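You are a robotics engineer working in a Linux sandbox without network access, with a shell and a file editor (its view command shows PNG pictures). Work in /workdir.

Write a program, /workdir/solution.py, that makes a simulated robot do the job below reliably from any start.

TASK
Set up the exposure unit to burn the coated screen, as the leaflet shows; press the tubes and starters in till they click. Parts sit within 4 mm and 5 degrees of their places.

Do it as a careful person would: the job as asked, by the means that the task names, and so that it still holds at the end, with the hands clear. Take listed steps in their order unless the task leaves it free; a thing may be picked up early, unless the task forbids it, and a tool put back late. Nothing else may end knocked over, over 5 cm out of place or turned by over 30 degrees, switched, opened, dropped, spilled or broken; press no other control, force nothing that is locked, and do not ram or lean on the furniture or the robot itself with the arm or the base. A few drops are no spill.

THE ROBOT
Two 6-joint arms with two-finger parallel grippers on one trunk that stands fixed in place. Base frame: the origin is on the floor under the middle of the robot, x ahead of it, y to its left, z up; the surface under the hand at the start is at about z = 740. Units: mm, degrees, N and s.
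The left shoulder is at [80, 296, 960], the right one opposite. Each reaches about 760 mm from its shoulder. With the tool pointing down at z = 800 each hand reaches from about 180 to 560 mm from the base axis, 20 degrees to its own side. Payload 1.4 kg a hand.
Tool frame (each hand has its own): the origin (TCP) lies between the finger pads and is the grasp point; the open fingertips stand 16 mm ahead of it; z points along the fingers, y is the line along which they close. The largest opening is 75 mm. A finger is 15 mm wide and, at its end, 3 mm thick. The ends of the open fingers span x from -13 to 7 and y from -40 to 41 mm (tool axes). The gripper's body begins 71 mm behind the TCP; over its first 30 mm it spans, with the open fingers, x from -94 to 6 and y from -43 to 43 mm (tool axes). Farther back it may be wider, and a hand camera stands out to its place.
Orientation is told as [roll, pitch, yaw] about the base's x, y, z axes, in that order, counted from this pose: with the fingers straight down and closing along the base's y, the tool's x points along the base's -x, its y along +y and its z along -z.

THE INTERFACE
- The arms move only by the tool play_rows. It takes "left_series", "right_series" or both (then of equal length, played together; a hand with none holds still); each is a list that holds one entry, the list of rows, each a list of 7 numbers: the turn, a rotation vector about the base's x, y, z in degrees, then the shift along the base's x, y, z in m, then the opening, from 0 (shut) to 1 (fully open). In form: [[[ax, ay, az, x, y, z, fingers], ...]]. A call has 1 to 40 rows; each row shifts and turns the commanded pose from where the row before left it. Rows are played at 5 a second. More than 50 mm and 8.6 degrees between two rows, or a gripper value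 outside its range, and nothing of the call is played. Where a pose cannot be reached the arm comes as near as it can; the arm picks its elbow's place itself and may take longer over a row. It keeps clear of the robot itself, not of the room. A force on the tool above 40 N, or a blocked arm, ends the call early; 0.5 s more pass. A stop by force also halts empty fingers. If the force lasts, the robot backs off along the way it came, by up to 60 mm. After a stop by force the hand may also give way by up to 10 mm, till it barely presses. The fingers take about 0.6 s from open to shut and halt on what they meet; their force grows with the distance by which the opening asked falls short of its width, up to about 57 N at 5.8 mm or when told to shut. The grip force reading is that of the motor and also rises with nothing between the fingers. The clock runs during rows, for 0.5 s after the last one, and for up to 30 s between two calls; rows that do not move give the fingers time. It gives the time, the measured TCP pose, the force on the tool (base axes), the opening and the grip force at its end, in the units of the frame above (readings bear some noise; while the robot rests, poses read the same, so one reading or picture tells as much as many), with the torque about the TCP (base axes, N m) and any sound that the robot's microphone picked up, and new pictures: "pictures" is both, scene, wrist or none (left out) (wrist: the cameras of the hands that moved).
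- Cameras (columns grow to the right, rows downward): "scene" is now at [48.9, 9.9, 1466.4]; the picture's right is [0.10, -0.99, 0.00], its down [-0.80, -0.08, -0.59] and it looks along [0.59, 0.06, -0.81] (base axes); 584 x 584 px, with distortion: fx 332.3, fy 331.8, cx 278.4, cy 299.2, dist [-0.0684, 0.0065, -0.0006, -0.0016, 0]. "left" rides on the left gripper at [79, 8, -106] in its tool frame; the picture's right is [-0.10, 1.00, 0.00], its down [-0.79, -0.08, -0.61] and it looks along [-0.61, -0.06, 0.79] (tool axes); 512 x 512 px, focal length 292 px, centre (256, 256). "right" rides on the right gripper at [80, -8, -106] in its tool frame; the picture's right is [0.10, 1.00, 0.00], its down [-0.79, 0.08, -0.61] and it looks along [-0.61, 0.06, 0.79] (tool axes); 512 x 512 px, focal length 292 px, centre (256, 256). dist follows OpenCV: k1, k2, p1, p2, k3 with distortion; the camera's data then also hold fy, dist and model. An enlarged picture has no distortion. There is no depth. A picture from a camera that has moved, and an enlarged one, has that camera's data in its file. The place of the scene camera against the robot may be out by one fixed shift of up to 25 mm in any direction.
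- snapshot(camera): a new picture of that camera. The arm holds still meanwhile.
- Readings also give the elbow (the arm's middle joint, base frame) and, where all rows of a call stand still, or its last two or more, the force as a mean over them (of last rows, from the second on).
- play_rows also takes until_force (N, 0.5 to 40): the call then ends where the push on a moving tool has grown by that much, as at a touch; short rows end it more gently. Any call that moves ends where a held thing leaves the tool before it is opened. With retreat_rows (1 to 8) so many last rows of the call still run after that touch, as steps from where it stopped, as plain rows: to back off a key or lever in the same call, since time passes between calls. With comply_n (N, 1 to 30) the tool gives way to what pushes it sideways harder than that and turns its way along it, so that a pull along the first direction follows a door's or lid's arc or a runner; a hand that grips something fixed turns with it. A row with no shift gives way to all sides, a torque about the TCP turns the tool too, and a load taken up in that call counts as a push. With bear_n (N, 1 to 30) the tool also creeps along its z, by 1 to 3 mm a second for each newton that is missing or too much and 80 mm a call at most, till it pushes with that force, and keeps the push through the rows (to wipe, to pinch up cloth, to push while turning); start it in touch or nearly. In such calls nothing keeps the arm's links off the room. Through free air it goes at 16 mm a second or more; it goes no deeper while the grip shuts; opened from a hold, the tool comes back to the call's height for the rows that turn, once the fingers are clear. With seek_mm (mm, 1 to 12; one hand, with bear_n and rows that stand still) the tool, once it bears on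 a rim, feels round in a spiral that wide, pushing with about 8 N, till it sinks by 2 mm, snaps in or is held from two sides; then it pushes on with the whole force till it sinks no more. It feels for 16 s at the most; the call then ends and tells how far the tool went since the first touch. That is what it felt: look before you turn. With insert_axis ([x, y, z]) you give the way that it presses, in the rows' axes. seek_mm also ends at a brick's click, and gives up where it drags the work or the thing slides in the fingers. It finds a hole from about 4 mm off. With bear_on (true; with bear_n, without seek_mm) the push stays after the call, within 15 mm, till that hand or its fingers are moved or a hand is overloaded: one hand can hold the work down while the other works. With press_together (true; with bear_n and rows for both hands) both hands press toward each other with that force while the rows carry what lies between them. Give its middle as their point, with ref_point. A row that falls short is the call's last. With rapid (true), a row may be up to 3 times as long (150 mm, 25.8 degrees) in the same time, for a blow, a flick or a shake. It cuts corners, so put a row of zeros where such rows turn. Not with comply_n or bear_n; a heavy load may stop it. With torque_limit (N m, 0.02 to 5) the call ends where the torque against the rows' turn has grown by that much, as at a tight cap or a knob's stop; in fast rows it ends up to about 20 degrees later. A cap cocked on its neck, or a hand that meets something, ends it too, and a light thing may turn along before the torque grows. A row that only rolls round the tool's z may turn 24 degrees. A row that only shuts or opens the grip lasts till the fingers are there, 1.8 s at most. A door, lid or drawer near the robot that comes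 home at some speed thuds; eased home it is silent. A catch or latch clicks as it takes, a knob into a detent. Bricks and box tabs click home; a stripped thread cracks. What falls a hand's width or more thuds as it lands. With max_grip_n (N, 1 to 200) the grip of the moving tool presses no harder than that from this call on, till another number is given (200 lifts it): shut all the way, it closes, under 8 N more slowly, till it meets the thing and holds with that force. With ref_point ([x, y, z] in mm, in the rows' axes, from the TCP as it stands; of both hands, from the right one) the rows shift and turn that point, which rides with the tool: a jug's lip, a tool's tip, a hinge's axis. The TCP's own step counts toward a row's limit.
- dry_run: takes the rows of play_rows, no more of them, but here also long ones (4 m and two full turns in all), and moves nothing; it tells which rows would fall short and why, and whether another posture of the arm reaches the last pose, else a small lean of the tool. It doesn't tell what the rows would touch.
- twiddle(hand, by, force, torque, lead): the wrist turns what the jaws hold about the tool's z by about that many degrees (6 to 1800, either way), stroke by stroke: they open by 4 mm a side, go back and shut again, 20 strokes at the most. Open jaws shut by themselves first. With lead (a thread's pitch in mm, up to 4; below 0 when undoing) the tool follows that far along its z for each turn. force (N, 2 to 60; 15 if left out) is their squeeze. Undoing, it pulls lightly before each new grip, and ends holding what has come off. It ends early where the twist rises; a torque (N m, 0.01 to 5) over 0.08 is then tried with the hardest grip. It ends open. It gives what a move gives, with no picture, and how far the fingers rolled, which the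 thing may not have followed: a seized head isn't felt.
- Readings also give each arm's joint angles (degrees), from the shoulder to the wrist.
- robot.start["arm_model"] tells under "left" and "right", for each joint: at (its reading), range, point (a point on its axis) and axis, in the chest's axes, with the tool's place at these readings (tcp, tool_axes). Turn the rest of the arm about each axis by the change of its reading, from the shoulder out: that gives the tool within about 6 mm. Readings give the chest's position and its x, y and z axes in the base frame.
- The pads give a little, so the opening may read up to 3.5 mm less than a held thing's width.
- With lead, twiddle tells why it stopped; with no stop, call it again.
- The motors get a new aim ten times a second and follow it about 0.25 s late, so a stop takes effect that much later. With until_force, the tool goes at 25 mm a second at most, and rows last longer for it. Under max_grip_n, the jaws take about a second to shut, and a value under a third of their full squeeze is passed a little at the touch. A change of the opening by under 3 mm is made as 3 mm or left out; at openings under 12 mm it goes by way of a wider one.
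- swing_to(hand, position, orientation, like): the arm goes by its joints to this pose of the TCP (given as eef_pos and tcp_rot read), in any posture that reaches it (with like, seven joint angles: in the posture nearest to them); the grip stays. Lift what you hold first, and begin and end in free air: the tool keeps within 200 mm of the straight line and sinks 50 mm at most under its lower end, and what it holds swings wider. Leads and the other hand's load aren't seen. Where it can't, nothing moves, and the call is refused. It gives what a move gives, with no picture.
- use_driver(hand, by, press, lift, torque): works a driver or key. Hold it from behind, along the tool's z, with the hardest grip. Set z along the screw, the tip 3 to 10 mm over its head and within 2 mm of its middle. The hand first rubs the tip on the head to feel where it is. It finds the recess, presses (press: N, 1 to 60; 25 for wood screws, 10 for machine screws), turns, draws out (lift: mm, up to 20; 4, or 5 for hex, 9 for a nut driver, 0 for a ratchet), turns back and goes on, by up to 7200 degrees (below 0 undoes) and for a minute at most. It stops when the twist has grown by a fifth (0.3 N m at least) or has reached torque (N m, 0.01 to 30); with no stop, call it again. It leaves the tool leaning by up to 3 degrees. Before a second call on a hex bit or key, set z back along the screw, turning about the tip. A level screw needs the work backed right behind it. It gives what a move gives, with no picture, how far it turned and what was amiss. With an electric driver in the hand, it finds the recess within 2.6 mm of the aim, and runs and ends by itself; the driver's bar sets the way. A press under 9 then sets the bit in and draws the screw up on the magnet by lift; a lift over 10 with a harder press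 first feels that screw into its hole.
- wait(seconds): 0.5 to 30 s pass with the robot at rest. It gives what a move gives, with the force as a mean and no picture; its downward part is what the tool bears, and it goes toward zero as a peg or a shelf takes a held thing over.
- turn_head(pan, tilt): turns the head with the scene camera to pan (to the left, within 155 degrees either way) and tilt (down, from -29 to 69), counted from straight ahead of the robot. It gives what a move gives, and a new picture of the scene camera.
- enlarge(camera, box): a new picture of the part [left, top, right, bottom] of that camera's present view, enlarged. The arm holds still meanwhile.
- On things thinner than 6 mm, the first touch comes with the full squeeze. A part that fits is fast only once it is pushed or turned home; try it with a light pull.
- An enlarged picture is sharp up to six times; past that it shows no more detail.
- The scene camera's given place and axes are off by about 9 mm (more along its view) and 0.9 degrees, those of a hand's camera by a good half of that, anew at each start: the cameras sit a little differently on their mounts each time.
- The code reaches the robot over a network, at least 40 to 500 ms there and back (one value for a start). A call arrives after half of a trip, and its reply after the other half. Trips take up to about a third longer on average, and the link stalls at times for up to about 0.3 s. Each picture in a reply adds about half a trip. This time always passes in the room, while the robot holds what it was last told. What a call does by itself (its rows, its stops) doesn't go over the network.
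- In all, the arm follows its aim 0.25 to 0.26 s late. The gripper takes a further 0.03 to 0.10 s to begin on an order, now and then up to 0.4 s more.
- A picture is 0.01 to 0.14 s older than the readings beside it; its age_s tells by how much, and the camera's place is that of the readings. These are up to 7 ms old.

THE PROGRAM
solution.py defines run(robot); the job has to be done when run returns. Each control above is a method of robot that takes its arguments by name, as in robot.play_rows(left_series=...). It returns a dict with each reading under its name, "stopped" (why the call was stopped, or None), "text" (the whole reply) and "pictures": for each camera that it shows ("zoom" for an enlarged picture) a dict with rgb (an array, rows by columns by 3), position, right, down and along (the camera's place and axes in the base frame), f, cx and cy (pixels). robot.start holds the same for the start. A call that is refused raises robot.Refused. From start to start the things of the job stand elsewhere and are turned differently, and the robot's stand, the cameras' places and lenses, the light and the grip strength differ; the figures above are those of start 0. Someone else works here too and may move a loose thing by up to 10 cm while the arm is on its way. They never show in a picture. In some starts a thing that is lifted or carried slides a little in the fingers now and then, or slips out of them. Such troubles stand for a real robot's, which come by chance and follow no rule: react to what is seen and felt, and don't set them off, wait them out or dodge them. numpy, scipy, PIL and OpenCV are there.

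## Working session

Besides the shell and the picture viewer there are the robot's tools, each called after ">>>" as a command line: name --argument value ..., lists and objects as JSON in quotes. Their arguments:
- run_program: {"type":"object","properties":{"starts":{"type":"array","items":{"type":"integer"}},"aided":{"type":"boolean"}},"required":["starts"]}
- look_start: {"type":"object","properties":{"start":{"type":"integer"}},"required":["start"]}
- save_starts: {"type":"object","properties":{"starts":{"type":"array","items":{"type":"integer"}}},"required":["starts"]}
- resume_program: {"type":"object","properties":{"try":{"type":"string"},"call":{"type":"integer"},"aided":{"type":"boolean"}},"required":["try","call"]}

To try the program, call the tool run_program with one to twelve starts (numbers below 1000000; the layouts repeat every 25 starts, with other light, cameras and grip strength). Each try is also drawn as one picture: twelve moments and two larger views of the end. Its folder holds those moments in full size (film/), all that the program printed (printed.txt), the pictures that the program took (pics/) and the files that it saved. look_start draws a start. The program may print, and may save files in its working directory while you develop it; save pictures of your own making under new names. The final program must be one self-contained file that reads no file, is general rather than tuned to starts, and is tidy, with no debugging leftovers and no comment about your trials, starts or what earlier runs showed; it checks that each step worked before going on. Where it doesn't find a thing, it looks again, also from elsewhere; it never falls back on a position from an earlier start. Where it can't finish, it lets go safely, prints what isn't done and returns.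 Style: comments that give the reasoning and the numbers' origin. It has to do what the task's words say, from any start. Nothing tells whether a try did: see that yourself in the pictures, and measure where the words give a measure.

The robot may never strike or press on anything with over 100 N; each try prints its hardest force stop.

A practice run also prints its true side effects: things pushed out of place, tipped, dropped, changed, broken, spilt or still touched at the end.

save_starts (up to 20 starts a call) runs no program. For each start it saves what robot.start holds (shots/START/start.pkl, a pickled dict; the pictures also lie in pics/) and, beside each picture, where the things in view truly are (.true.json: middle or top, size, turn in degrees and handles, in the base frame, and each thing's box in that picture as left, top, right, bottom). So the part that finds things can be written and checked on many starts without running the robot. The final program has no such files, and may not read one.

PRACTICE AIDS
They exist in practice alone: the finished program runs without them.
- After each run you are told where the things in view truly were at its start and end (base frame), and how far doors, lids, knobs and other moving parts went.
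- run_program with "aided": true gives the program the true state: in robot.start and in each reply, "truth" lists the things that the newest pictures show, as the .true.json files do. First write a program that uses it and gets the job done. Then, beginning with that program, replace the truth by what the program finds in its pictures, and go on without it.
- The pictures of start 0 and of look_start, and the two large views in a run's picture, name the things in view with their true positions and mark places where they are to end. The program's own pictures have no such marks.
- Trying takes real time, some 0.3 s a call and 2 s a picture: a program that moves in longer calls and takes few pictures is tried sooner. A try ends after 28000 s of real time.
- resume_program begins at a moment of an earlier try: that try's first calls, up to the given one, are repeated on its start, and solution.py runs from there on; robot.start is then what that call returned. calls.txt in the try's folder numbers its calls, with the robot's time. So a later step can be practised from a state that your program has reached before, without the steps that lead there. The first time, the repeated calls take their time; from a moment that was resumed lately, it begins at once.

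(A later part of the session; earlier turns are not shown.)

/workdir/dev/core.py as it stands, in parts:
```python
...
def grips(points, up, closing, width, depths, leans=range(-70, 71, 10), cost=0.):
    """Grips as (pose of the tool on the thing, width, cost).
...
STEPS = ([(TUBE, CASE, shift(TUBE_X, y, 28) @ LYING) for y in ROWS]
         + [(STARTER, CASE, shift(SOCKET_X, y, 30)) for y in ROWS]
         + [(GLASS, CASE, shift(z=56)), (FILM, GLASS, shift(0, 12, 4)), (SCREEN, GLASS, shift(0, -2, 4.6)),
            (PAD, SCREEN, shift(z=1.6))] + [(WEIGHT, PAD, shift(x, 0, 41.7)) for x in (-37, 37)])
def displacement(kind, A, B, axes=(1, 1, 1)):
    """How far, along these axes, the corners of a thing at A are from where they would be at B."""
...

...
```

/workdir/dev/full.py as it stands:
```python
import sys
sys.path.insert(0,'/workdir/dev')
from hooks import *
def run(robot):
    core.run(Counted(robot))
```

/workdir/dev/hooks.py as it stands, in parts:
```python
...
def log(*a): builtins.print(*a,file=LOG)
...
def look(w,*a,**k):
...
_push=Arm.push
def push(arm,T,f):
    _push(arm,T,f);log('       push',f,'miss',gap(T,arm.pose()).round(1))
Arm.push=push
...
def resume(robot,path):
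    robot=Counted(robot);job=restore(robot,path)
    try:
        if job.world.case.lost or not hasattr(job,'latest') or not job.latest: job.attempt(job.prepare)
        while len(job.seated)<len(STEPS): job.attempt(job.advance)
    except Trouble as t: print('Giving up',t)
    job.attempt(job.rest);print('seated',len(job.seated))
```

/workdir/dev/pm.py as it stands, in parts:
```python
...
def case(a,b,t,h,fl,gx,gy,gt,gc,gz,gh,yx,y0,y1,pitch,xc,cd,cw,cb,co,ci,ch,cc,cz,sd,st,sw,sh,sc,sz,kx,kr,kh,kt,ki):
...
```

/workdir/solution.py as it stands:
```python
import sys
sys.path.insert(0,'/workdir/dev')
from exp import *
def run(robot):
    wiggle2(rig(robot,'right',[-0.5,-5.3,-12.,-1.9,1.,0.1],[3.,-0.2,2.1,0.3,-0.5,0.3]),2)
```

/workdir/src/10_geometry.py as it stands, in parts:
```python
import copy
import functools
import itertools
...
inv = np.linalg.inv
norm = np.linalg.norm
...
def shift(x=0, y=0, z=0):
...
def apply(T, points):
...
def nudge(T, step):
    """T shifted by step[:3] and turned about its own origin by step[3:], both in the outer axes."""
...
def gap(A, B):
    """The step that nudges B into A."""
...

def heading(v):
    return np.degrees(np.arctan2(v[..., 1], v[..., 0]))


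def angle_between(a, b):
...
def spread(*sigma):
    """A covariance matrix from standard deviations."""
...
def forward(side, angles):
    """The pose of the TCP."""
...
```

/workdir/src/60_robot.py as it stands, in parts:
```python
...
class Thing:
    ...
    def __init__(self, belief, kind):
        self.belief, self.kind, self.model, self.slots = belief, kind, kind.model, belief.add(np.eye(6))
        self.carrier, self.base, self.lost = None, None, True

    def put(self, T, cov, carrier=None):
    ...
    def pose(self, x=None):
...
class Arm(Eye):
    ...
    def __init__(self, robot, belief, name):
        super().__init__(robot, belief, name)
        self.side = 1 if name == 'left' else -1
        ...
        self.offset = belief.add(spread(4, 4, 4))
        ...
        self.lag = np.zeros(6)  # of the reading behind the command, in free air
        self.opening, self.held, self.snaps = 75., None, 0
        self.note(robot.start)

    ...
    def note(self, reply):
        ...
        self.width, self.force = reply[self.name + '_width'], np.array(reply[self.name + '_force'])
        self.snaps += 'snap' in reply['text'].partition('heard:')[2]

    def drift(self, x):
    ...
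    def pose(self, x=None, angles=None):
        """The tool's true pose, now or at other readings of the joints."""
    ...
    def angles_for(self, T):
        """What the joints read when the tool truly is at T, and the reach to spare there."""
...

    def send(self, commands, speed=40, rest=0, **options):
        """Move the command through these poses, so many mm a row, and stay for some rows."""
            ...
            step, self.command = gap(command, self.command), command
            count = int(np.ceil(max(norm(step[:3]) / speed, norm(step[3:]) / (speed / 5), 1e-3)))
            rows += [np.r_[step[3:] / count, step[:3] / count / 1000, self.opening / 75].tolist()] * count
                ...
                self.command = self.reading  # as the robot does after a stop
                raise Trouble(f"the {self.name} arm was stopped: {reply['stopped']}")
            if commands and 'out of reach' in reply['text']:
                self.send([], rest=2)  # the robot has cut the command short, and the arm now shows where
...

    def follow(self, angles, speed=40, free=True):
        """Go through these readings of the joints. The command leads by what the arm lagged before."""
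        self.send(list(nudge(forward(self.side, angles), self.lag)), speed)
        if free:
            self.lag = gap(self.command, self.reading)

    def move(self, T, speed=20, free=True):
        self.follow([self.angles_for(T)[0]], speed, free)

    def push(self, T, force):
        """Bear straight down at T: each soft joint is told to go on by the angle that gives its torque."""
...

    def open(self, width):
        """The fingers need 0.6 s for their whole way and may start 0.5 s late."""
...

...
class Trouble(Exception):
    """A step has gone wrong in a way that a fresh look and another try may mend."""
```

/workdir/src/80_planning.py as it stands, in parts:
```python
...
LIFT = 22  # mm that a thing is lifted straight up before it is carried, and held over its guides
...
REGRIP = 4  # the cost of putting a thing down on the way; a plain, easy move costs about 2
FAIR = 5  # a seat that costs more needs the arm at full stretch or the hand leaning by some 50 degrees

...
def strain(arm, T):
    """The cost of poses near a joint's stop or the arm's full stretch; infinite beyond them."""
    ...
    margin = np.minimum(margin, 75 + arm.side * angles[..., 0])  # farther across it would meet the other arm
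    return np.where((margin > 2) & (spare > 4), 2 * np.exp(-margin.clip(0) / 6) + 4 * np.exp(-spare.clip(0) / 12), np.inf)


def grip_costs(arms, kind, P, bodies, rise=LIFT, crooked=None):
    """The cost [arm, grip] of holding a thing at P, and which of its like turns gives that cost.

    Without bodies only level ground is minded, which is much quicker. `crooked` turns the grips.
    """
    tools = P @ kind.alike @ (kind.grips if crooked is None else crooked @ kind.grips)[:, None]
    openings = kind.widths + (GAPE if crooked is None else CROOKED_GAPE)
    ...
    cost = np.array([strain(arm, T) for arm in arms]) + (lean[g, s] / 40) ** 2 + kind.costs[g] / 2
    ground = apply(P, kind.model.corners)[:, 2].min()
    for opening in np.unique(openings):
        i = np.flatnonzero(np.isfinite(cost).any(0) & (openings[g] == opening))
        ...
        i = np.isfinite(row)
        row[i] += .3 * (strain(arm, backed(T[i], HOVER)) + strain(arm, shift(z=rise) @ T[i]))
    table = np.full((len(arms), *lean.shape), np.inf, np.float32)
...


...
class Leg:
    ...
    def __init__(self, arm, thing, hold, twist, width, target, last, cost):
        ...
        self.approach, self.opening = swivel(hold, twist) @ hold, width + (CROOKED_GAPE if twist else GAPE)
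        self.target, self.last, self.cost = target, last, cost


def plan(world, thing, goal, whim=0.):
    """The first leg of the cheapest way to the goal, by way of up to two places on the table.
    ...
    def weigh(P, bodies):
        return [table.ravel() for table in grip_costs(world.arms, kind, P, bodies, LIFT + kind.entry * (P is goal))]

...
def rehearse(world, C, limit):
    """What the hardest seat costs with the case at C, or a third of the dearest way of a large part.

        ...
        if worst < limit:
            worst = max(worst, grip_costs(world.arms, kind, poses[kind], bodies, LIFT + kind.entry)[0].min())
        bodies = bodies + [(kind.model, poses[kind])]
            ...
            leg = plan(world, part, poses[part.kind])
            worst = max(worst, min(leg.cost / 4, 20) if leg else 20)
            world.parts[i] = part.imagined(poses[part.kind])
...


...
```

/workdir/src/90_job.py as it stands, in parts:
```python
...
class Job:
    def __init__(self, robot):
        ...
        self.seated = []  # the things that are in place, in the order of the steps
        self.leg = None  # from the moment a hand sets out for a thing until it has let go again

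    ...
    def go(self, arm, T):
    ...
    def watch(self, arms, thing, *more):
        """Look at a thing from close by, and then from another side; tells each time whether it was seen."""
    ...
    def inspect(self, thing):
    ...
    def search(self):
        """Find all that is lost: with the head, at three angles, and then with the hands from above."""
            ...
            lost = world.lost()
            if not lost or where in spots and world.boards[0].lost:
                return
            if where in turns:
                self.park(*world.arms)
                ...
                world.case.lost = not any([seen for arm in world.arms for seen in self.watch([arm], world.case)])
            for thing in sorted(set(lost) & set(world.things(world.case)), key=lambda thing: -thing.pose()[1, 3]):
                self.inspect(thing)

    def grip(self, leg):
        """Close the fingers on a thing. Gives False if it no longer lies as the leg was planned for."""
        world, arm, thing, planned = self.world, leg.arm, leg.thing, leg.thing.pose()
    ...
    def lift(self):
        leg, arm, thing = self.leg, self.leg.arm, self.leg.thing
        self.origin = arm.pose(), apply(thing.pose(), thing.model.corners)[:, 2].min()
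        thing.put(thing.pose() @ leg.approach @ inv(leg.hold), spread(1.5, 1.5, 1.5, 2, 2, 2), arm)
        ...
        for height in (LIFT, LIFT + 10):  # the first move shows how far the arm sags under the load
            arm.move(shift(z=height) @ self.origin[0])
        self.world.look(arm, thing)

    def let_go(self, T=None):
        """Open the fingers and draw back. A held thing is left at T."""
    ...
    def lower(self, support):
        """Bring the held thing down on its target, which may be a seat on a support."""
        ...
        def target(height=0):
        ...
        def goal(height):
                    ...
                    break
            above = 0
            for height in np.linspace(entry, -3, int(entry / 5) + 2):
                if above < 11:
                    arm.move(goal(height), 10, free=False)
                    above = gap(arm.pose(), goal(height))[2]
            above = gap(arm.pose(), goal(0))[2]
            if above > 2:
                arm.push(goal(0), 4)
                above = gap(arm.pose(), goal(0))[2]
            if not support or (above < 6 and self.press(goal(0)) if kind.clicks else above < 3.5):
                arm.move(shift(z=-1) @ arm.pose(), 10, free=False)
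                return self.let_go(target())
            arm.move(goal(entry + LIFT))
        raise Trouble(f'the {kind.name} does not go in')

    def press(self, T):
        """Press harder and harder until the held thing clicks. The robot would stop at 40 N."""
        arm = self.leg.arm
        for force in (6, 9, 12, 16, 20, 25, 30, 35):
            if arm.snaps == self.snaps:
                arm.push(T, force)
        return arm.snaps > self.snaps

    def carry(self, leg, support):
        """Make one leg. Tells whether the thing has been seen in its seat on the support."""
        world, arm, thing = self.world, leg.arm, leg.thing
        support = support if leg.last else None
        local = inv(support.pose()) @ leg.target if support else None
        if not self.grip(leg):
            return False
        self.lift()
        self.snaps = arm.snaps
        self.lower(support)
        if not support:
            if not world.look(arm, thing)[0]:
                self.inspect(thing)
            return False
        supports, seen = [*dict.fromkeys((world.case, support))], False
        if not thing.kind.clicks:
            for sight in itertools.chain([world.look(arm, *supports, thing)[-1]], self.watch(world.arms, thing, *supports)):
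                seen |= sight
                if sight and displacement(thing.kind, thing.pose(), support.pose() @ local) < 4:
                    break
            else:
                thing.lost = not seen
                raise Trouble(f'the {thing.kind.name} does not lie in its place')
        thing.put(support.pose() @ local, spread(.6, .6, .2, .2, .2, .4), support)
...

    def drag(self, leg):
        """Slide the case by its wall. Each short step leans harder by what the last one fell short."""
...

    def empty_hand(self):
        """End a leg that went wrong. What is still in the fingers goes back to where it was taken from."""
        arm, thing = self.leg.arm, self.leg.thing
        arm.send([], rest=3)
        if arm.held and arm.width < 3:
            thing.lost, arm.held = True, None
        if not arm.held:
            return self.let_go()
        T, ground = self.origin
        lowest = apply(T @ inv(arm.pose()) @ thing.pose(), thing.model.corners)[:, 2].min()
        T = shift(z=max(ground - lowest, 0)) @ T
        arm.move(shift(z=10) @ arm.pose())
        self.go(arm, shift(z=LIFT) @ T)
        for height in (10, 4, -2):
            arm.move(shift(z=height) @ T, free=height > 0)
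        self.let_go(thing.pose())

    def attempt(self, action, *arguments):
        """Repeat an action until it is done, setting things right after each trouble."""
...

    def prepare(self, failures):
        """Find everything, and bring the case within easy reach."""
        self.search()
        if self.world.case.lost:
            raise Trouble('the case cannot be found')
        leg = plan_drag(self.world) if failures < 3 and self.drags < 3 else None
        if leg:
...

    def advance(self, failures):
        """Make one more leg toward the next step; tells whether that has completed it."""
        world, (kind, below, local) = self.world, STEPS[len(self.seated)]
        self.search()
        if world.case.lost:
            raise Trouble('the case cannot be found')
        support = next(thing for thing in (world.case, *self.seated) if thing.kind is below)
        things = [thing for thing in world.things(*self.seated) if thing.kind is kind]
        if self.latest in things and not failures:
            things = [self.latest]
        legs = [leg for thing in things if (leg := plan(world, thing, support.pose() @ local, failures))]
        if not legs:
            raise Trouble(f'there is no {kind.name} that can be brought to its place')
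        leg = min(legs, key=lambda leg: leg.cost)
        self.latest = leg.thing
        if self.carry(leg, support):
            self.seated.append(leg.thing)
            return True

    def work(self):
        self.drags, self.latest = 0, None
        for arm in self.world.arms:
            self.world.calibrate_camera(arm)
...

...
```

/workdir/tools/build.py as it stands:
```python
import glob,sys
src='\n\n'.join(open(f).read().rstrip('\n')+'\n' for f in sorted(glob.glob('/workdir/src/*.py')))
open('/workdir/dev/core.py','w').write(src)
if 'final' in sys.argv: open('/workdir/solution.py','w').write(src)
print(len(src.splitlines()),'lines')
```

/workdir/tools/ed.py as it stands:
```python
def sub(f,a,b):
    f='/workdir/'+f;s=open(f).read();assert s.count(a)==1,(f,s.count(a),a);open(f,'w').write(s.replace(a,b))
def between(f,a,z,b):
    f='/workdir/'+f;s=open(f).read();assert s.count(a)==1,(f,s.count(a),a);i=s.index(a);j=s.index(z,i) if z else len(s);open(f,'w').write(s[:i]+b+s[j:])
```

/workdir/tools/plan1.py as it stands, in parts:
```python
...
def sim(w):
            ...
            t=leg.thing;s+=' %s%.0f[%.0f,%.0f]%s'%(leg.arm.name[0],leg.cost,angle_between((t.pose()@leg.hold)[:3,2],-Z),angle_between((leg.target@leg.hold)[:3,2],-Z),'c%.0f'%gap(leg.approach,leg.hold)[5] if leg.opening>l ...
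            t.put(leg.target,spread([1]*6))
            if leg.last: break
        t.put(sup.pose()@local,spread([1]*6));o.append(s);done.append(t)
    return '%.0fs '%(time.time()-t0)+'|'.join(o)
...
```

```bash
cd /workdir && cp -r src /tmp/src_017 && cd tools && python - <<'E'
from ed import *
f='src/60_robot.py'
sub(f,"        self.carrier, self.base, self.lost = None, None, True\n","        self.carrier, self.base, self.lost, self.clicked = None, None, True, False\n")
sub(f,"self.opening, self.held, self.snaps = 75., None, 0","self.opening, self.held = 75., None")
sub(f,"""        self.snaps += 'snap' in reply['text'].partition('heard:')[2]
""","""        if self.held and self.held.kind.clicks and 'snap' in reply['text'].partition('heard:')[2]:
            self.held.clicked = True
""")
sub(f,"count = int(np.ceil(max(norm(step[:3]) / speed, norm(step[3:]) / (speed / 5), 1e-3)))","count = int(stride(step) / speed) + 1")
sub(f,"def send(self, commands, speed=40, rest=0, **options):","def send(self, commands, speed=45, rest=0, **options):")
sub(f,"def follow(self, angles, speed=40, free=True):","def follow(self, angles, speed=45, free=True):")
sub(f,"""                raise Trouble(f"the {self.name} arm was stopped: {reply['stopped']}")
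""","""                if 'left the tool' in reply['stopped']:
                    raise Trouble(f'something has slipped out of the {self.name} hand')
                raise Blocked(f'the {self.name} arm was stopped')
""")
sub(f,"""        if free:
            self.lag = gap(self.command, self.reading)
""","""        if free:
            lag = gap(self.command, self.reading)
            if norm(lag[:3]) > 45:  # the heaviest part makes it sag by some 30 mm
                raise Blocked(f'the {self.name} arm is held up')
            self.lag = lag
""")
between(f,"    def push(self, T, force):","    def open(self, width):",'''    def bearing(self, T, force):
        """The command to bear straight down at T: each soft joint is to go on by the angle that gives its torque."""
        angles = self.angles_for(T)[0]
        levers = gap(forward(self.side, angles + .01 * np.eye(6)), forward(self.side, angles))[:, 2] / np.radians(10)
        return nudge(forward(self.side, angles - np.degrees(levers * force / self.STIFFNESS)), self.lag)

    def push(self, T, force):
        """Bear down at T, in single rapid rows; this may end as Blocked.

        The command leads by 4 to 10 mm for each newton. The robot takes three rows without headway,
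        or a lead of 120 mm, for a blocked arm; it then eases off, but has pressed for half a second.
        """
        lead = stride(gap(self.bearing(T, 20), self.bearing(T, 0))) / 20
        if force * lead > 105:
            self.send([self.bearing(T, 105 / lead)], 149, rapid=True)
        self.send([self.bearing(T, min(force, 245 / lead))], 149, rapid=True)

''')
sub(f,"""    \"\"\"A step has gone wrong in a way that a fresh look and another try may mend.\"\"\"
""","""    \"\"\"A step has gone wrong in a way that a fresh look and another try may mend.\"\"\"


class Blocked(Trouble):
    \"\"\"An arm has met something that does not give way.\"\"\"
""")
sub('src/10_geometry.py',"def heading(v):",'''def stride(step):
    """The length of a step as the robot limits its rows, to which 8.6 degrees are as much as 50 mm."""
    return max(norm(step[:3]), norm(step[3:]) * 50 / 8.6)


def heading(v):''')
sub('src/10_geometry.py',"import copy\n","import contextlib\nimport copy\n")

f='src/80_planning.py'
sub(f,"""    return np.where((margin > 2) & (spare > 4), 2""","""    rear = T[..., :3, :] @ (105, 0, -119, 1)  # the corner of the hand's camera, which must keep off the robot's stand
    free = (margin > 2) & (spare > 4) & ((rear[..., 0] > 178) | (rear[..., 2] > 908))
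    return np.where(free, 2""")
sub(f,"def grip_costs(arms, kind, P, bodies, rise=LIFT, crooked=None):","def grip_costs(arms, kind, P, bodies, seat=False, crooked=None):")
sub(f,"""    Without bodies only level ground is minded, which is much quicker. `crooked` turns the grips.
""","""    Without bodies only level ground is minded, which is much quicker. `crooked` turns the grips.
    At a seat, the hand's camera should look from above, for it cannot judge distance as finely.
""")
sub(f,"""    ground = apply(P, kind.model.corners)[:, 2].min()
    for opening""","""    cost += seat * (angle_between(T[:, :3, :3] @ (-79, 0, 106), -Z) / 65) ** 4
    ground = apply(P, kind.model.corners)[:, 2].min()
    for opening""")
sub(f,"strain(arm, shift(z=rise) @ T[i]))","strain(arm, shift(z=LIFT + seat * kind.entry) @ T[i]))")
sub(f,"LIFT + kind.entry * (P is goal))]","P is goal)]")
sub(f,"bodies, LIFT + kind.entry)[0].min())","bodies, True)[0].min())")
sub(f,"or a third of the dearest","or a quarter of the dearest")

f='src/90_job.py'
between(f,"            above = 0\n","    def carry(self, leg, support):",'''            for height in np.linspace(entry, -3, int(entry / 5) + 2):
                arm.move(goal(height), 10, free=False)
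                if gap(arm.pose(), goal(height))[2] > 7:
                    break
            if support:
                self.feel(goal(0))
            if not support or self.press(goal(0)):
                arm.move(shift(z=-1) @ arm.pose(), 10, free=False)
                return self.let_go(target())
            arm.move(goal(entry + LIFT), free=False)
        raise Trouble(f'the {kind.name} does not go in')

    def feel(self, T):
        """While the hand is held up above T, bear down with 2 N and rub in widening circles, turning to and fro."""
        arm = self.leg.arm
        circle = [np.array([np.cos(a), np.sin(a), 0, 0, 0, 0]) for a in np.radians(range(0, 360, 45))]
        for radius, way in itertools.product((2, 4, 6, 8), (1, -1)):  # friction takes up some 3 mm of that
            above = gap(arm.pose(), T)[2]
            if above > 2 and not arm.held.clicked:
                twist = np.array([0, 0, 0, 0, 0, .5 * way * (not arm.held.kind.round)])
                arm.send([arm.bearing(nudge(shift(z=above) @ T, radius * (point + twist)), 2) for point in circle], 20)

    def press(self, T):
        """Tell whether the held thing is home; one that clicks is pressed harder and harder until it does."""
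        arm, thing = self.leg.arm, self.leg.thing
        if not thing.kind.clicks:
            return gap(arm.pose(), T)[2] < 3
        for force in (6, 9, 12, 16, 20, 24, 28, 32, 36):  # the robot would stop at 40 N
            if thing.clicked or force > 6 and gap(arm.pose(), T)[2] > 4:
                break
            with contextlib.suppress(Blocked):
                arm.push(T, force)
        return thing.clicked

''')
between(f,"    def carry(self, leg, support):","    def drag(self, leg):",'''    def carry(self, leg, support):
        """Make one leg. Tells whether the thing has been heard or seen to be in its seat on the support."""
        world, arm, thing = self.world, leg.arm, leg.thing
        local = inv(support.pose()) @ leg.target
        if not self.grip(leg):
            return False
        self.lift()
        self.lower(support if leg.last else None)
        if not leg.last:
            if not world.look(arm, thing)[0]:
                self.inspect(thing)
            return False
        if thing.clicked:
            return True
        supports, seen = [*dict.fromkeys((world.case, support))], False
        for sight in itertools.chain([world.look(arm, *supports, thing)[-1]], self.watch(world.arms, thing, *supports)):
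            seen |= sight
            if sight and displacement(thing.kind, thing.pose(), support.pose() @ local) < 4:
                return True
        thing.lost = not seen
        raise Trouble(f'the {thing.kind.name} does not lie in its place')

''')
between(f,"    def empty_hand(self):","    def attempt(self",'''    def empty_hand(self):
        """End a leg that went wrong. What is still loose in the fingers goes back to where it was taken from."""
        arm, thing = self.leg.arm, self.leg.thing
        arm.send([nudge(arm.reading, arm.lag)], rest=3)
        if arm.held and arm.width < 3:
            thing.lost, arm.held = True, None
        if arm.held and not thing.clicked and self.leg.returns < 2:
            self.leg.returns += 1
            T, ground = self.leg.origin
            lowest = apply(T @ inv(arm.pose()) @ thing.pose(), thing.model.corners)[:, 2].min()
            T = shift(z=max(ground - lowest, 0)) @ T
            arm.move(shift(z=thing.kind.entry + LIFT) @ arm.pose(), free=False)
            self.go(arm, shift(z=LIFT) @ T)
            for height in (10, 4, -2):
                arm.move(shift(z=height) @ T, free=height > 5)
        self.let_go(thing.pose())

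''')
sub(f,"        self.origin = arm.pose(), apply(","        leg.origin = arm.pose(), apply(")
sub(f,"arm.move(shift(z=height) @ self.origin[0])","arm.move(shift(z=height) @ leg.origin[0])")
between(f,"    def advance(self, failures):","    def work(self):",'''    def advance(self, failures):
        """Make one more leg toward the next step; tells whether that has completed it."""
        world, (kind, below, local) = self.world, STEPS[len(self.seated)]
        support = next(thing for thing in (world.case, *self.seated) if thing.kind is below)
        if not (self.chosen and self.chosen.clicked):
            self.search()
            things = [thing for thing in world.things(*self.seated) if thing.kind is kind]
            if self.chosen in things and not failures:
                things = [self.chosen]
            legs = [leg for thing in things if (leg := plan(world, thing, support.pose() @ local, failures))]
            if not legs:
                raise Trouble(f'there is no {kind.name} that can be brought to its place')
            leg = min(legs, key=lambda leg: leg.cost)
            self.chosen = leg.thing
            if not self.carry(leg, support):
                return False
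        self.chosen.put(support.pose() @ local, spread(1, 1, .2, .2, .2, .6), support)
        self.seated.append(self.chosen)
        self.chosen = None
        return True

''')
sub(f,"        self.drags, self.latest = 0, None\n","")
sub(f,"""        self.leg = None  # from the moment""","""        self.chosen = None  # the thing that is on its way there
        self.drags = 0
        self.leg = None  # from the moment""")
sub(f,"""        self.search()
        if self.world.case.lost:
            raise Trouble('the case cannot be found')
        leg = plan_drag""","""        self.search()
        leg = plan_drag""")
sub(f,"""            if not lost or where in spots and world.boards[0].lost:
                return
""","""            if not lost or where in spots and world.boards[0].lost:
                break
""")
sub(f,"""key=lambda thing: -thing.pose()[1, 3]):
                self.inspect(thing)
""","""key=lambda thing: -thing.pose()[1, 3]):
                self.inspect(thing)
        if world.case.lost:
            raise Trouble('the case cannot be found')
""")
sub('src/80_planning.py',"""        self.target, self.last, self.cost = target, last, cost
""","""        self.target, self.last, self.cost = target, last, cost
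        self.origin, self.returns = None, 0  # where the thing was taken from, and the tries to put it back there
""")
sub('dev/hooks.py',"if job.world.case.lost or not hasattr(job,'latest') or not job.latest: job.attempt(job.prepare)","if not job.seated: job.attempt(job.prepare)")
sub('dev/hooks.py',"    _push(arm,T,f);log('       push',f,'miss',gap(T,arm.pose()).round(1))","    try: _push(arm,T,f)\n    finally: log('       push',f,'miss',gap(T,arm.pose()).round(1))")
E
cd .. && python tools/build.py && cd tools && (python plan1.py 0 1 2 3 4 5 > /tmp/p1.txt & python plan1.py 7 8 11 12 13 14 > /tmp/p2.txt; wait); cat /tmp/p1.txt /tmp/p2.txt
```

```text
1748 lines
0 72s case(482,80,-161) 2.1|tub l4[20,20]|tub r4[19,25]|tub r7[30,30]|sta r10[35,55] l1[0,0]|sta r15[4,5] r10[35,55] l1[0,0]|sta r16[0,20] r10[35,55] l1[0,0]|gla l2[10,10]|fil r8[30,30]c-50|scr l2[0,0]|pad r6[34,40]|wei l2[15,15]|wei l1[5,5]
1 45s case(474,-16,-15) 2.7|tub r1[1,0]|tub r1[1,15]|tub r2[1,15]|sta r11[45,45] r2[20,20]|sta r12[45,45] r3[30,30]|sta r18[2,5] r13[50,40] l4[30,30]|gla l3[0,0]|fil r11[10,10] r4[20,20]|scr l3[10,10]|pad r4[29,30]|wei l1[10,10]|wei l3[30,30]
2 62s case(492,116,149) 2.9|tub l3[19,20]|tub l4[29,30]|tub r8[1,0] l2[10,10]|sta r13[45,45] l1[5,5]|sta r15[0,0] r10[35,55]|sta r15[3,5] l10[50,40] l1[0,0]|gla l3[20,20]|fil r9[20,20]c-20|scr l2[10,10]|pad r12[46,50] l2[0,0]|wei l2[20,20]|wei l1[5,5]
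3 53s case(573,-12,97) inf|DRAG[-40.   0.   0.] 4.3|tub r3[0,15]|tub r2[0,15]|tub r3[15,20]|sta r14[50,40] l5[25,25]|sta r12[50,40] l2[15,15]|sta r11[49,40] l1[10,10]|gla l4[20,20]|fil r4[20,20]|scr l6[20,20]|pad r11[52,60]|wei l5[35,35]|wei l3[25,25]
4 37s case(361,49,-77) 1.0|tub r1[1,0]|tub r1[1,15]|tub r3[0,15]|sta r10[50,40] r1[0,0]|sta r11[46,45] r1[0,0]|sta r15[3,0] r10[35,55] r1[0,0]|gla l4[10,10]|fil r4[10,10]|scr l1[0,0]|pad r3[20,20]|wei l1[5,5]|wei l1[5,5]
5 41s case(464,-52,-174) 1.7|tub r2[19,20]|tub r2[10,10]|tub r2[10,10]|sta r10[36,55] r1[0,0]|sta r10[35,55]|sta r17[1,0] r10[45,45] r1[0,0]|gla l2[10,10]|fil r7[30,30]c-20|scr l3[10,10]|pad r4[31,30]|wei r3[20,20]|wei l9[10,10] l4[50,40]
7 69s case(566,-89,-22) 5.8|DRAG[ 0.  0. 12.] 4.8|tub r2[9,10]|tub r2[10,18]|tub r3[10,18]|sta r13[50,40] r4[35,35]|sta r16[11,15] r10[35,55]|sta r28[11,40] l16[35,55] r6[40,40]|gla l13[20,20] l7[40,40]|fil r19[40,40]c-50 r6[30,30]|scr l10[40,40]|pad r6[39,40]|wei r4[30,30]|wei r6[45,45]
8 64s case(416,87,-122) 1.3|tub r3[20,20]|tub r3[17,20]|tub r4[20,20]|sta r15[0,0] r10[45,45] r1[5,5]|sta r16[2,0] r10[35,55] r1[5,5]|sta r16[1,0] r10[35,55] r1[5,5]|gla l3[0,0]|fil r4[20,20]|scr l1[0,0]|pad r4[20,20]|wei l1[5,5]|wei l1[5,5]
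11 83s case(627,-7,180) 6.8|DRAG[-40.   0.   0.] 4.7|tub r8[40,40]|tub r6[40,40]|tub r5[33,30]|sta r17[23,5] r11[50,40] l2[20,20]|sta r16[3,0] r10[35,55]|sta r16[3,5] r11[50,40] r2[15,15]|gla l5[30,30]|fil r14[50,50]c-50|scr l5[30,30]|pad r13[58,60]|wei r7[45,45]|wei l4[35,35]
12 156s case(583,64,24) 6.6|DRAG[-40.   0.  25.] 5.9|tub r4[29,30]|tub r4[24,25]|tub r4[22,20]|sta r15[50,40] l6[40,40]|sta r20[1,0] r15[35,55] l4[35,35]|sta r18[32,30] l11[50,40] l2[10,10]|gla l24[40,40] l13[30,30] l5[30,30]|fil r13[30,30] r5[30,30]|scr l5[20,20]|pad r17[54,60]|wei l2[25,25]|wei l3[30,30]
13 30s case(457,68,9) 2.3|tub r2[8,10]|tub r2[8,18]|tub r3[9,18]|sta r12[50,40] l3[25,25]|sta r11[36,55]|sta r17[4,5] r11[35,55] l2[20,20]|gla l4[30,30]|fil r9[30,30]c50|scr l3[22,20]|pad r8[43,50]|wei l1[4,5]|wei l5[50,40]
14 39s case(532,58,-141) 3.5|tub r4[30,30]|tub r6[30,30]|tub r7[30,30]|sta r10[50,40] l1[0,0]|sta r16[0,0] l11[50,40] l2[5,5]|sta r17[8,10] r11[35,55] r2[15,15]|gla l12[30,30] l5[30,30]|fil r10[40,40]c-35|scr l2[10,10]|pad r14[40,40] r6[40,40]|wei l3[25,25]|wei l2[20,20]
```

```bash
cd /workdir/tools && python - <<'E'
from ed import *
sub('src/80_planning.py',"-Z) / 65) ** 4","-Z) / 70) ** 8")
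sub('src/80_planning.py',"FAIR = 5  # a seat that costs more needs the arm at full stretch or the hand leaning by some 50 degrees","FAIR = 4  # a seat that costs more needs the arm at full stretch or the hand leaning by some 40 degrees")
sub('tools/plan1.py',"            t.put(leg.target,spread([1]*6))\n","            t.put(leg.target,spread([1]*6))\n            if leg.last: s+='s%.0f'%angle_between((leg.target@leg.hold)[:3,:3]@(-79,0,106),-Z)\n")
E
cd .. && python tools/build.py && cd tools && (python plan1.py 2 3 5 14 12 > /tmp/p1.txt & python plan1.py 7 11 13 1 > /tmp/p2.txt; wait); cat /tmp/p1.txt /tmp/p2.txt
```

```text
1748 lines
2 60s case(492,116,149) 2.9|tub l3[19,20]s57|tub l4[29,30]s67|tub r8[1,0] l2[10,10]s47|sta r13[45,45] l1[0,0]s37|sta r15[0,0] r10[35,55] l1[0,0]s37|sta r15[3,5] l10[50,40] l1[0,0]s37|gla l3[20,20]s57|fil r9[20,20]c-20s17|scr l2[10,10]s47|pad r12[46,50] l1[0,0]s37|wei l2[20,20]s57|wei l1[10,10]s47
3 52s case(573,-12,97) inf|DRAG[-40.   0.   0.] 3.9|tub r2[0,15]s39|tub r2[5,18]s49|tub r2[0,0]s37|sta r13[50,40] l4[25,25]s62|sta r12[50,40] l2[20,20]s57|sta r11[49,40] l1[10,10]s47|gla l4[20,20]s57|fil r3[20,20]s57|scr l5[20,20]s57|pad r13[52,60] r3[30,30]s67|wei l4[35,35]s72|wei l3[25,25]s62
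5 41s case(464,-52,-174) 1.6|tub r2[19,20]s57|tub r1[10,10]s47|tub r2[10,10]s47|sta r10[36,55] r1[0,0]s37|sta r10[35,55] r1[0,0]s37|sta r17[1,0] r10[45,45] r1[0,0]s37|gla l2[10,10]s47|fil r6[30,30]c-20s67|scr l2[20,20]s57|pad r4[31,30]s67|wei r2[20,20]s57|wei l9[10,10] l4[50,40]s3
14 48s case(532,58,-141) 3.4|tub r4[30,30]s67|tub r6[30,30]s67|tub r6[30,30]s67|sta r10[50,40] l1[5,5]s42|sta r16[0,0] r11[50,40] r2[15,15]s52|sta r16[8,10] r11[35,55] r2[20,20]s57|gla l12[30,30] l5[30,30]s67|fil r9[30,30]c-50s67|scr l2[10,10]s47|pad r14[40,40] r6[30,30]s67|wei l3[25,25]s62|wei l2[20,20]s17
12 132s case(583,64,24) 6.9|DRAG[-40.   0.  25.] 5.8|tub r3[29,30]s67|tub r3[24,25]s58|tub r4[22,20]s57|sta r15[50,40] l6[40,40]s77|sta r19[1,0] r14[35,55] l4[35,35]s72|sta r18[32,30] r11[35,55] l2[10,10]s27|gla l23[40,40] l12[30,30] l4[30,30]s67|fil r13[30,30] r4[30,30]s67|scr l5[20,20]s57|pad r23[54,60] r6[40,40]s77|wei l2[25,25]s12|wei l3[25,25]s62
7 375s case(566,-89,-22) 5.9|DRAG[-60.   0. -12.] 4.2|tub r1[1,0]s37|tub r1[1,15]s39|tub r2[1,15]s39|sta r11[50,40] r2[0,0]s37|sta r18[11,15] r12[50,40] r2[25,25]s62|sta r25[11,40] r13[35,55] r4[35,35]s72|gla l12[40,40] l3[20,20]s57|fil r17[40,40]c-50 r4[20,20]s17|scr l5[30,30]s67|pad r6[39,40]s77|wei l3[30,30]s67|wei r3[30,30]s67
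11 109s case(627,-7,180) 9.6|DRAG[-60.   0.   0.] 4.2|tub r7[40,40]s77|tub r4[20,25]s58|tub r4[33,30]s67|sta r16[13,5] r10[35,55] l1[15,15]s52|sta r16[3,5] r11[50,40] r2[20,20]s57|sta r16[3,0] r11[50,40] r1[15,15]s52|gla l5[30,30]s67|fil r16[50,50]c-50s87|scr l4[30,30]s67|pad r13[48,50]s87|wei r6[40,40]s77|wei l3[30,30]s67
13 24s case(457,68,9) 2.7|tub r1[8,10]s47|tub r2[18,20]s57|tub r2[19,25]s58|sta r12[50,40] l2[25,25]s62|sta r12[36,55] l2[20,20]s57|sta r16[4,5] r11[35,55] l2[20,20]s57|gla l4[30,30]s67|fil r9[30,30]c50s67|scr l3[22,20]s57|pad r11[43,50]s87|wei l1[4,5]s32|wei l5[50,40]s3
1 22s case(474,-16,-15) 2.7|tub r1[1,0]s37|tub r1[1,15]s39|tub r2[9,18]s49|sta r11[45,45] r2[20,20]s57|sta r12[45,45] r3[30,30]s67|sta r18[2,5] r12[50,40] l3[30,30]s67|gla l3[0,0]s37|fil r11[10,10] r4[20,20]s17|scr l3[10,10]s47|pad r4[29,30]s67|wei l1[10,10]s27|wei l3[30,30]s67
```

```bash
cd /workdir/tools && python - <<'E'
from ed import *
sub('src/80_planning.py',"-Z) / 70) ** 8","-Z) / 72) ** 12")
sub('src/80_planning.py',"min(leg.cost / 4, 20)","min(leg.cost / 6, 20)")
sub('src/80_planning.py',"or a quarter of the dearest","or a sixth of the dearest")
E
cd .. && python tools/build.py && cd tools && (python plan1.py 3 12 13 > /tmp/p1.txt & python plan1.py 7 11 > /tmp/p2.txt; wait); cat /tmp/p1.txt /tmp/p2.txt; cd ..; cp dev/full.py solution.py
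```

```text
1748 lines
3 45s case(573,-12,97) inf|DRAG[-40.   0.   0.] 3.8|tub r2[0,15]s39|tub r2[5,18]s49|tub r2[0,0]s37|sta r13[50,40] l4[25,25]s62|sta r12[50,40] l2[20,20]s57|sta r11[49,40] l1[10,10]s47|gla l4[20,20]s57|fil r3[20,20]s57|scr l5[20,20]s57|pad r13[52,60] r3[30,30]s67|wei l4[35,35]s72|wei l3[25,25]s62
12 107s case(583,64,24) 8.0|DRAG[-40.   0.   0.] 4.2|tub r3[19,20]s57|tub r3[24,25]s58|tub r4[22,25]s58|sta r15[50,40] l6[40,40]s77|sta r18[1,0] r13[50,40] l4[35,35]s72|sta r21[32,30] r13[35,55] l3[30,30]s67|gla l25[40,40] l13[50,50] l4[20,20]s57|fil r13[30,30] r5[30,30]s67|scr l4[20,20]s57|pad r23[54,60] r6[40,40]s77|wei l2[20,20]s17|wei l3[30,30]s67
13 25s case(457,68,9) 2.1|tub r1[8,10]s47|tub r2[18,20]s57|tub r2[19,25]s58|sta r12[50,40] l2[25,25]s62|sta r11[36,55] l2[20,20]s57|sta r16[4,5] r11[35,55] l2[20,20]s57|gla l4[30,30]s67|fil r9[30,30]c50s67|scr l3[22,20]s57|pad r13[33,40]s77|wei l1[4,5]s32|wei l5[50,40]s3
7 57s case(566,-89,-22) 4.7|DRAG[-20.   0.   0.] 3.6|tub r1[9,10]s47|tub r1[1,15]s39|tub r2[10,18]s49|sta r12[50,40] r3[30,30]s67|sta r19[11,15] l13[50,40] r4[35,35]s72|sta r26[11,40] r14[35,55] r5[35,35]s72|gla l12[40,40] l4[20,20]s57|fil r19[40,40]c-50 r5[30,30]s67|scr l8[40,40]s77|pad r6[39,40]s77|wei r3[30,30]s67|wei r7[40,40]s77
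11 85s case(627,-7,180) 13.4|DRAG[-80.   0.   0.] 3.1|tub r4[20,25]s58|tub r3[20,25]s58|tub r3[23,20]s57|sta r16[3,5] r10[35,55] l1[10,10]s47|sta r16[3,0] r10[45,45] r1[15,15]s52|sta r16[13,5] r10[45,45] r1[10,10]s47|gla l4[30,30]s67|fil r18[50,50]c-50 r3[20,20]s57|scr l3[20,20]s57|pad r9[38,40]s77|wei l5[35,35]s72|wei l2[25,25]s62
```

>>> run_program --starts '[3,7,11,12,13,14]'

```text
start 3: the program ran to its end; ended at 576 s after 305 calls; force stops 5, the hardest at 40 N; side effects: none; picture: runs/025_start3/film.png
truly, at the start (base frame, mm): exposure case middle [573.0, -12.0, 772.0], turned 97.0 degrees; glass plate middle [677.0, 404.0, 764.0], turned -161.0 degrees; film positive middle [627.0, -237.0, 755.0], turned 27.0 degrees; coated screen middle [411.0, 399.0, 759.0], turned 108.0 degrees; pressure pad middle [714.0, -438.0, 770.0], turned -96.0 degrees; steel weight middle [400.0, 259.0, 767.0], turned -124.0 degrees; steel weight middle [550.0, 223.0, 767.0], turned 141.0 degrees; lamp tube middle [485.0, -434.0, 757.0], turned -93.0 degrees; lamp starter middle [520.0, -380.0, 759.0], turned 110.0 degrees; lamp tube middle [405.0, -180.0, 756.0], turned 89.0 degrees; lamp starter middle [392.0, -381.0, 759.0], turned -88.0 degrees; lamp tube middle [475.0, -270.0, 761.0], turned -89.0 degrees; lamp starter middle [445.0, -511.0, 750.0], turned -158.0 degrees; lamp board middle [521.0, -334.0, 750.0], turned -89.0 degrees; glass board middle [533.0, 344.0, 744.0], turned -91.0 degrees; folded teal t-shirt middle [555.0, -729.0, 792.0], turned -90.0 degrees
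truly, at the end (base frame, mm): exposure case middle [554.0, -11.0, 772.0], turned 120.0 degrees; glass plate middle [677.0, 404.0, 764.0], turned -161.0 degrees; film positive middle [626.0, -237.0, 755.0], turned 27.0 degrees; coated screen middle [411.0, 399.0, 759.0], turned 108.0 degrees; pressure pad middle [714.0, -438.0, 770.0], turned -96.0 degrees; steel weight middle [400.0, 259.0, 767.0], turned -124.0 degrees; steel weight middle [550.0, 223.0, 767.0], turned 141.0 degrees; lamp tube middle [565.0, -33.0, 768.0], turned 120.0 degrees; lamp starter middle [520.0, -380.0, 759.0], turned 110.0 degrees; lamp tube middle [556.0, 27.0, 760.0], turned 119.0 degrees; lamp starter middle [392.0, -381.0, 759.0], turned -89.0 degrees; lamp tube middle [604.0, -10.0, 768.0], turned -60.0 degrees; lamp starter middle [445.0, -511.0, 751.0], turned -158.0 degrees
Trying again: the left arm was stopped
Trying again: the left arm was stopped
Trying again: the left arm was stopped
Trying again: the left arm was stopped
Trying again: the left arm was stopped
Trying again: the left arm fell short
Trying again: there is no tube that can be brought to its place
Trying again: there is no tube that can be brought to its place
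Trying again: there is no tube that can be brought to its place
Trying again: there is no tube that can be brought to its place
Trying again: there is no tube that can be brought to its place
Trying again: there is no tube that can be brought to its place
Trying again: there is no tube that can be brought to its place
Trying again: there is no tube that can be brought to its place
Giving up: it went wrong too often
Not put in: tube, starter, starter, starter, glass, film, screen, pad, weight, weight

start 7: the program ran to its end; ended at 1383 s after 848 calls; force stops 0; side effects: none; picture: runs/025_start7/film.png
truly, at the start (base frame, mm): exposure case middle [566.0, -89.0, 772.0], turned -21.0 degrees; glass plate middle [642.0, 299.0, 764.0], turned 174.0 degrees; film positive middle [634.0, -322.0, 755.0], turned -107.0 degrees; coated screen middle [415.0, 361.0, 759.0], turned -53.0 degrees; pressure pad middle [645.0, -485.0, 772.0], turned -25.0 degrees; steel weight middle [369.0, 197.0, 767.0], turned 5.0 degrees; steel weight middle [520.0, 149.0, 767.0], turned 64.0 degrees; lamp tube middle [393.0, -526.0, 757.0], turned 103.0 degrees; lamp starter middle [480.0, -537.0, 759.0], turned 6.0 degrees; lamp tube middle [426.0, -349.0, 761.0], turned -90.0 degrees; lamp starter middle [536.0, -435.0, 759.0], turned 17.0 degrees; lamp tube middle [474.0, -349.0, 761.0], turned -90.0 degrees; lamp starter middle [518.0, -571.0, 757.0], turned -90.0 degrees; lamp board middle [518.0, -415.0, 750.0], turned -90.0 degrees; glass board middle [504.0, 254.0, 744.0], turned -91.0 degrees
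truly, at the end (base frame, mm): exposure case middle [541.0, -102.0, 772.0], turned -26.0 degrees; glass plate middle [542.0, -100.0, 811.0], turned -26.0 degrees; film positive middle [548.0, -90.0, 806.0], turned -26.0 degrees; coated screen middle [542.0, -102.0, 811.0], turned -26.0 degrees; pressure pad middle [543.0, -102.0, 826.0], turned -25.0 degrees; steel weight middle [508.0, -87.0, 845.0], turned -66.0 degrees; steel weight middle [506.0, 124.0, 767.0], turned 69.0 degrees; lamp tube middle [539.0, -50.0, 768.0], turned 154.0 degrees; lamp tube middle [520.0, -90.0, 768.0], turned -26.0 degrees; lamp tube middle [500.0, -131.0, 768.0], turned -26.0 degrees
Trying again: the starter is not where it was
Trying again: the starter is not where it was
Trying again: the right arm fell short
Trying again: the left arm fell short
Trying again: the right arm is held up
Trying again: the right arm is held up
Trying again: the right arm is held up
Trying again: the right arm is held up
Trying again: the right arm is held up
Trying again: the right arm is held up
Trying again: the right arm is held up
Trying again: the right arm is held up
Giving up: it went wrong too often
Trying again: the right arm is held up
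Trying again: the right arm is held up
Not put in: weight

start 11: the program ran to its end; ended at 1576 s after 880 calls; force stops 0; side effects: none; picture: runs/025_start11/film.png
truly, at the start (base frame, mm): exposure case middle [627.0, -7.0, 772.0], turned -180.0 degrees; glass plate middle [652.0, 316.0, 764.0], turned -90.0 degrees; film positive middle [650.0, -243.0, 755.0], turned -96.0 degrees; coated screen middle [453.0, 454.0, 759.0], turned -76.0 degrees; pressure pad middle [651.0, -419.0, 772.0], turned -127.0 degrees; steel weight middle [487.0, 327.0, 767.0], turned -177.0 degrees; steel weight middle [421.0, 200.0, 767.0], turned -97.0 degrees; lamp tube middle [436.0, -247.0, 761.0], turned -90.0 degrees; lamp starter middle [443.0, -399.0, 759.0], turned 75.0 degrees; lamp tube middle [485.0, -208.0, 760.0], turned -83.0 degrees; lamp starter middle [393.0, -438.0, 755.0], turned 168.0 degrees; lamp tube middle [532.0, -246.0, 761.0], turned -90.0 degrees; lamp starter middle [480.0, -358.0, 759.0], turned 90.0 degrees; glass board middle [577.0, 317.0, 744.0], turned -90.0 degrees; lamp board middle [577.0, -311.0, 750.0], turned -90.0 degrees
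truly, at the end (base frame, mm): exposure case middle [553.0, 6.0, 772.0], turned -179.0 degrees; glass plate middle [552.0, 5.0, 811.0], turned -179.0 degrees; film positive middle [553.0, -7.0, 806.0], turned -179.0 degrees; coated screen middle [551.0, 7.0, 811.0], turned -179.0 degrees; pressure pad middle [550.0, 9.0, 826.0], turned 1.0 degrees; steel weight middle [588.0, 9.0, 845.0], turned 153.0 degrees; steel weight middle [514.0, 8.0, 845.0], turned -52.0 degrees; lamp starter middle [475.0, 3.0, 770.0], turned 25.0 degrees; lamp starter middle [474.0, 48.0, 770.0], turned 146.0 degrees; lamp starter middle [476.0, -42.0, 770.0], turned -113.0 degrees
Trying again: the left arm is held up
Trying again: the left arm is held up
Trying again: the fingers missed the tube
Trying again: the fingers missed the tube
Trying again: the fingers missed the tube
Trying again: the fingers missed the tube
Trying again: the fingers missed the tube
Trying again: the fingers missed the tube
Trying again: the fingers missed the tube
Trying again: the fingers missed the film
The exposure unit is set up.

start 12: the program ran to its end; ended at 789 s after 477 calls; force stops 0; side effects: none; picture: runs/025_start12/film.png
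truly, at the start (base frame, mm): exposure case middle [583.0, 64.0, 772.0], turned 25.0 degrees; glass plate middle [729.0, 437.0, 764.0], turned -104.0 degrees; film positive middle [632.0, -171.0, 755.0], turned -159.0 degrees; coated screen middle [530.0, 483.0, 759.0], turned 95.0 degrees; pressure pad middle [755.0, -372.0, 771.0], turned -43.0 degrees; steel weight middle [500.0, 350.0, 767.0], turned -64.0 degrees; steel weight middle [416.0, 293.0, 767.0], turned 4.0 degrees; lamp tube middle [429.0, -220.0, 761.0], turned -90.0 degrees; lamp starter middle [614.0, -432.0, 759.0], turned 68.0 degrees; lamp tube middle [479.0, -259.0, 760.0], turned 84.0 degrees; lamp starter middle [413.0, -336.0, 759.0], turned 128.0 degrees; lamp tube middle [524.0, -431.0, 757.0], turned 75.0 degrees; lamp starter middle [457.0, -525.0, 750.0], turned -100.0 degrees; lamp board middle [570.0, -285.0, 750.0], turned -90.0 degrees; glass board middle [575.0, 417.0, 744.0], turned -94.0 degrees; folded teal t-shirt middle [605.0, -679.0, 792.0], turned -90.0 degrees
truly, at the end (base frame, mm): exposure case middle [547.0, 76.0, 772.0], turned 28.0 degrees; glass plate middle [686.0, 422.0, 764.0], turned -101.0 degrees; film positive middle [632.0, -171.0, 755.0], turned -159.0 degrees; coated screen middle [530.0, 483.0, 759.0], turned 95.0 degrees; pressure pad middle [755.0, -372.0, 771.0], turned -43.0 degrees; steel weight middle [500.0, 350.0, 767.0], turned -64.0 degrees; steel weight middle [416.0, 293.0, 767.0], turned 4.0 degrees; lamp tube middle [504.0, 106.0, 768.0], turned -152.0 degrees; lamp starter middle [594.0, 153.0, 770.0], turned -58.0 degrees; lamp tube middle [525.0, 66.0, 768.0], turned 28.0 degrees; lamp starter middle [615.0, 114.0, 770.0],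 turned -175.0 degrees; lamp tube middle [546.0, 26.0, 768.0], turned 27.0 degrees; lamp starter middle [636.0, 74.0, 770.0], turned 105.0 degrees
Trying again: the left arm is held up
Trying again: the left arm is held up
Trying again: the left arm is held up
Trying again: the left arm is held up
Trying again: the left arm is held up
Trying again: the left arm is held up
Trying again: the left arm is held up
Trying again: the left arm is held up
Giving up: it went wrong too often
Trying again: the left arm is held up
Not put in: glass, film, screen, pad, weight, weight

start 13: the program ran to its end; ended at 1403 s after 786 calls; force stops 0; side effects: none; picture: runs/025_start13/film.png
truly, at the start (base frame, mm): exposure case middle [457.0, 68.0, 772.0], turned 8.0 degrees; glass plate middle [660.0, 414.0, 764.0], turned 76.0 degrees; film positive middle [568.0, -237.0, 755.0], turned -85.0 degrees; coated screen middle [409.0, 502.0, 759.0], turned -105.0 degrees; pressure pad middle [692.0, -381.0, 771.0], turned -13.0 degrees; steel weight middle [449.0, 252.0, 767.0], turned 150.0 degrees; steel weight middle [383.0, 192.0, 757.0], turned 175.0 degrees; lamp tube middle [369.0, -250.0, 761.0], turned -89.0 degrees; lamp starter middle [477.0, -392.0, 759.0], turned 172.0 degrees; lamp tube middle [417.0, -250.0, 761.0], turned -89.0 degrees; lamp starter middle [354.0, -421.0, 759.0], turned -120.0 degrees; lamp tube middle [465.0, -249.0, 761.0], turned -89.0 degrees; lamp starter middle [523.0, -401.0, 759.0], turned 66.0 degrees; lamp board middle [511.0, -314.0, 750.0], turned -89.0 degrees; glass board middle [522.0, 381.0, 744.0], turned -90.0 degrees; folded teal t-shirt middle [555.0, -679.0, 792.0], turned -90.0 degrees
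truly, at the end (base frame, mm): exposure case middle [457.0, 68.0, 772.0], turned 8.0 degrees; glass plate middle [457.0, 70.0, 811.0], turned 8.0 degrees; film positive middle [492.0, 21.0, 813.0], turned -13.0 degrees; coated screen middle [409.0, 502.0, 759.0], turned -105.0 degrees; pressure pad middle [694.0, -379.0, 771.0], turned -16.0 degrees; steel weight middle [449.0, 252.0, 767.0], turned 150.0 degrees; steel weight middle [383.0, 192.0, 757.0], turned 175.0 degrees; lamp tube middle [433.0, 66.0, 768.0], turned -172.0 degrees; lamp tube middle [427.0, 110.0, 768.0], turned -172.0 degrees; lamp tube middle [439.0, 21.0, 768.0], turned -172.0 degrees; lamp starter middle [528.0, 124.0, 770.0], turned -134.0 degrees
Trying again: something has slipped out of the right hand
Trying again: there is no film that can be brought to its place
Trying again: there is no film that can be brought to its place
Trying again: there is no film that can be brought to its place
Trying again: there is no film that can be brought to its place
Trying again: there is no film that can be brought to its place
Trying again: there is no film that can be brought to its place
Trying again: there is no film that can be brought to its place
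Giving up: it went wrong too often
Not put in: film, screen, pad, weight, weight

start 14: the program ran to its end; ended at 1073 s after 696 calls; force stops 0; side effects: none; picture: runs/025_start14/film.png
truly, at the start (base frame, mm): exposure case middle [532.0, 58.0, 772.0], turned -141.0 degrees; glass plate middle [639.0, 433.0, 764.0], turned 73.0 degrees; film positive middle [610.0, -200.0, 755.0], turned -99.0 degrees; coated screen middle [421.0, 506.0, 759.0], turned 162.0 degrees; pressure pad middle [676.0, -381.0, 772.0], turned 83.0 degrees; steel weight middle [446.0, 247.0, 767.0], turned -172.0 degrees; steel weight middle [354.0, 328.0, 767.0], turned -121.0 degrees; lamp tube middle [385.0, -241.0, 757.0], turned -157.0 degrees; lamp starter middle [341.0, -454.0, 750.0], turned -98.0 degrees; lamp tube middle [503.0, -421.0, 757.0], turned -93.0 degrees; lamp starter middle [506.0, -183.0, 759.0], turned 70.0 degrees; lamp tube middle [471.0, -221.0, 761.0], turned -90.0 degrees; lamp starter middle [382.0, -375.0, 759.0], turned -37.0 degrees; lamp board middle [515.0, -286.0, 750.0], turned -90.0 degrees; folded teal t-shirt middle [555.0, -679.0, 792.0], turned -90.0 degrees; folded teal t-shirt middle [562.0, -673.0, 771.0], turned -89.0 degrees
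truly, at the end (base frame, mm): exposure case middle [532.0, 58.0, 772.0], turned -141.0 degrees; glass plate middle [533.0, 57.0, 811.0], turned -142.0 degrees; film positive middle [540.0, 48.0, 806.0], turned -141.0 degrees; coated screen middle [532.0, 59.0, 811.0], turned 37.0 degrees; pressure pad middle [531.0, 59.0, 826.0], turned -144.0 degrees; steel weight middle [560.0, 80.0, 845.0], turned -119.0 degrees; steel weight middle [502.0, 36.0, 845.0], turned -10.0 degrees; lamp starter middle [500.0, -27.0, 770.0], turned -38.0 degrees; lamp starter middle [472.0, 8.0, 770.0], turned 93.0 degrees; lamp tube middle [524.0, 107.0, 768.0], turned -142.0 degrees; lamp starter middle [444.0, 44.0, 770.0], turned 14.0 degrees
Trying again: the fingers missed the film
Trying again: the fingers missed the film
The exposure unit is set up.
```

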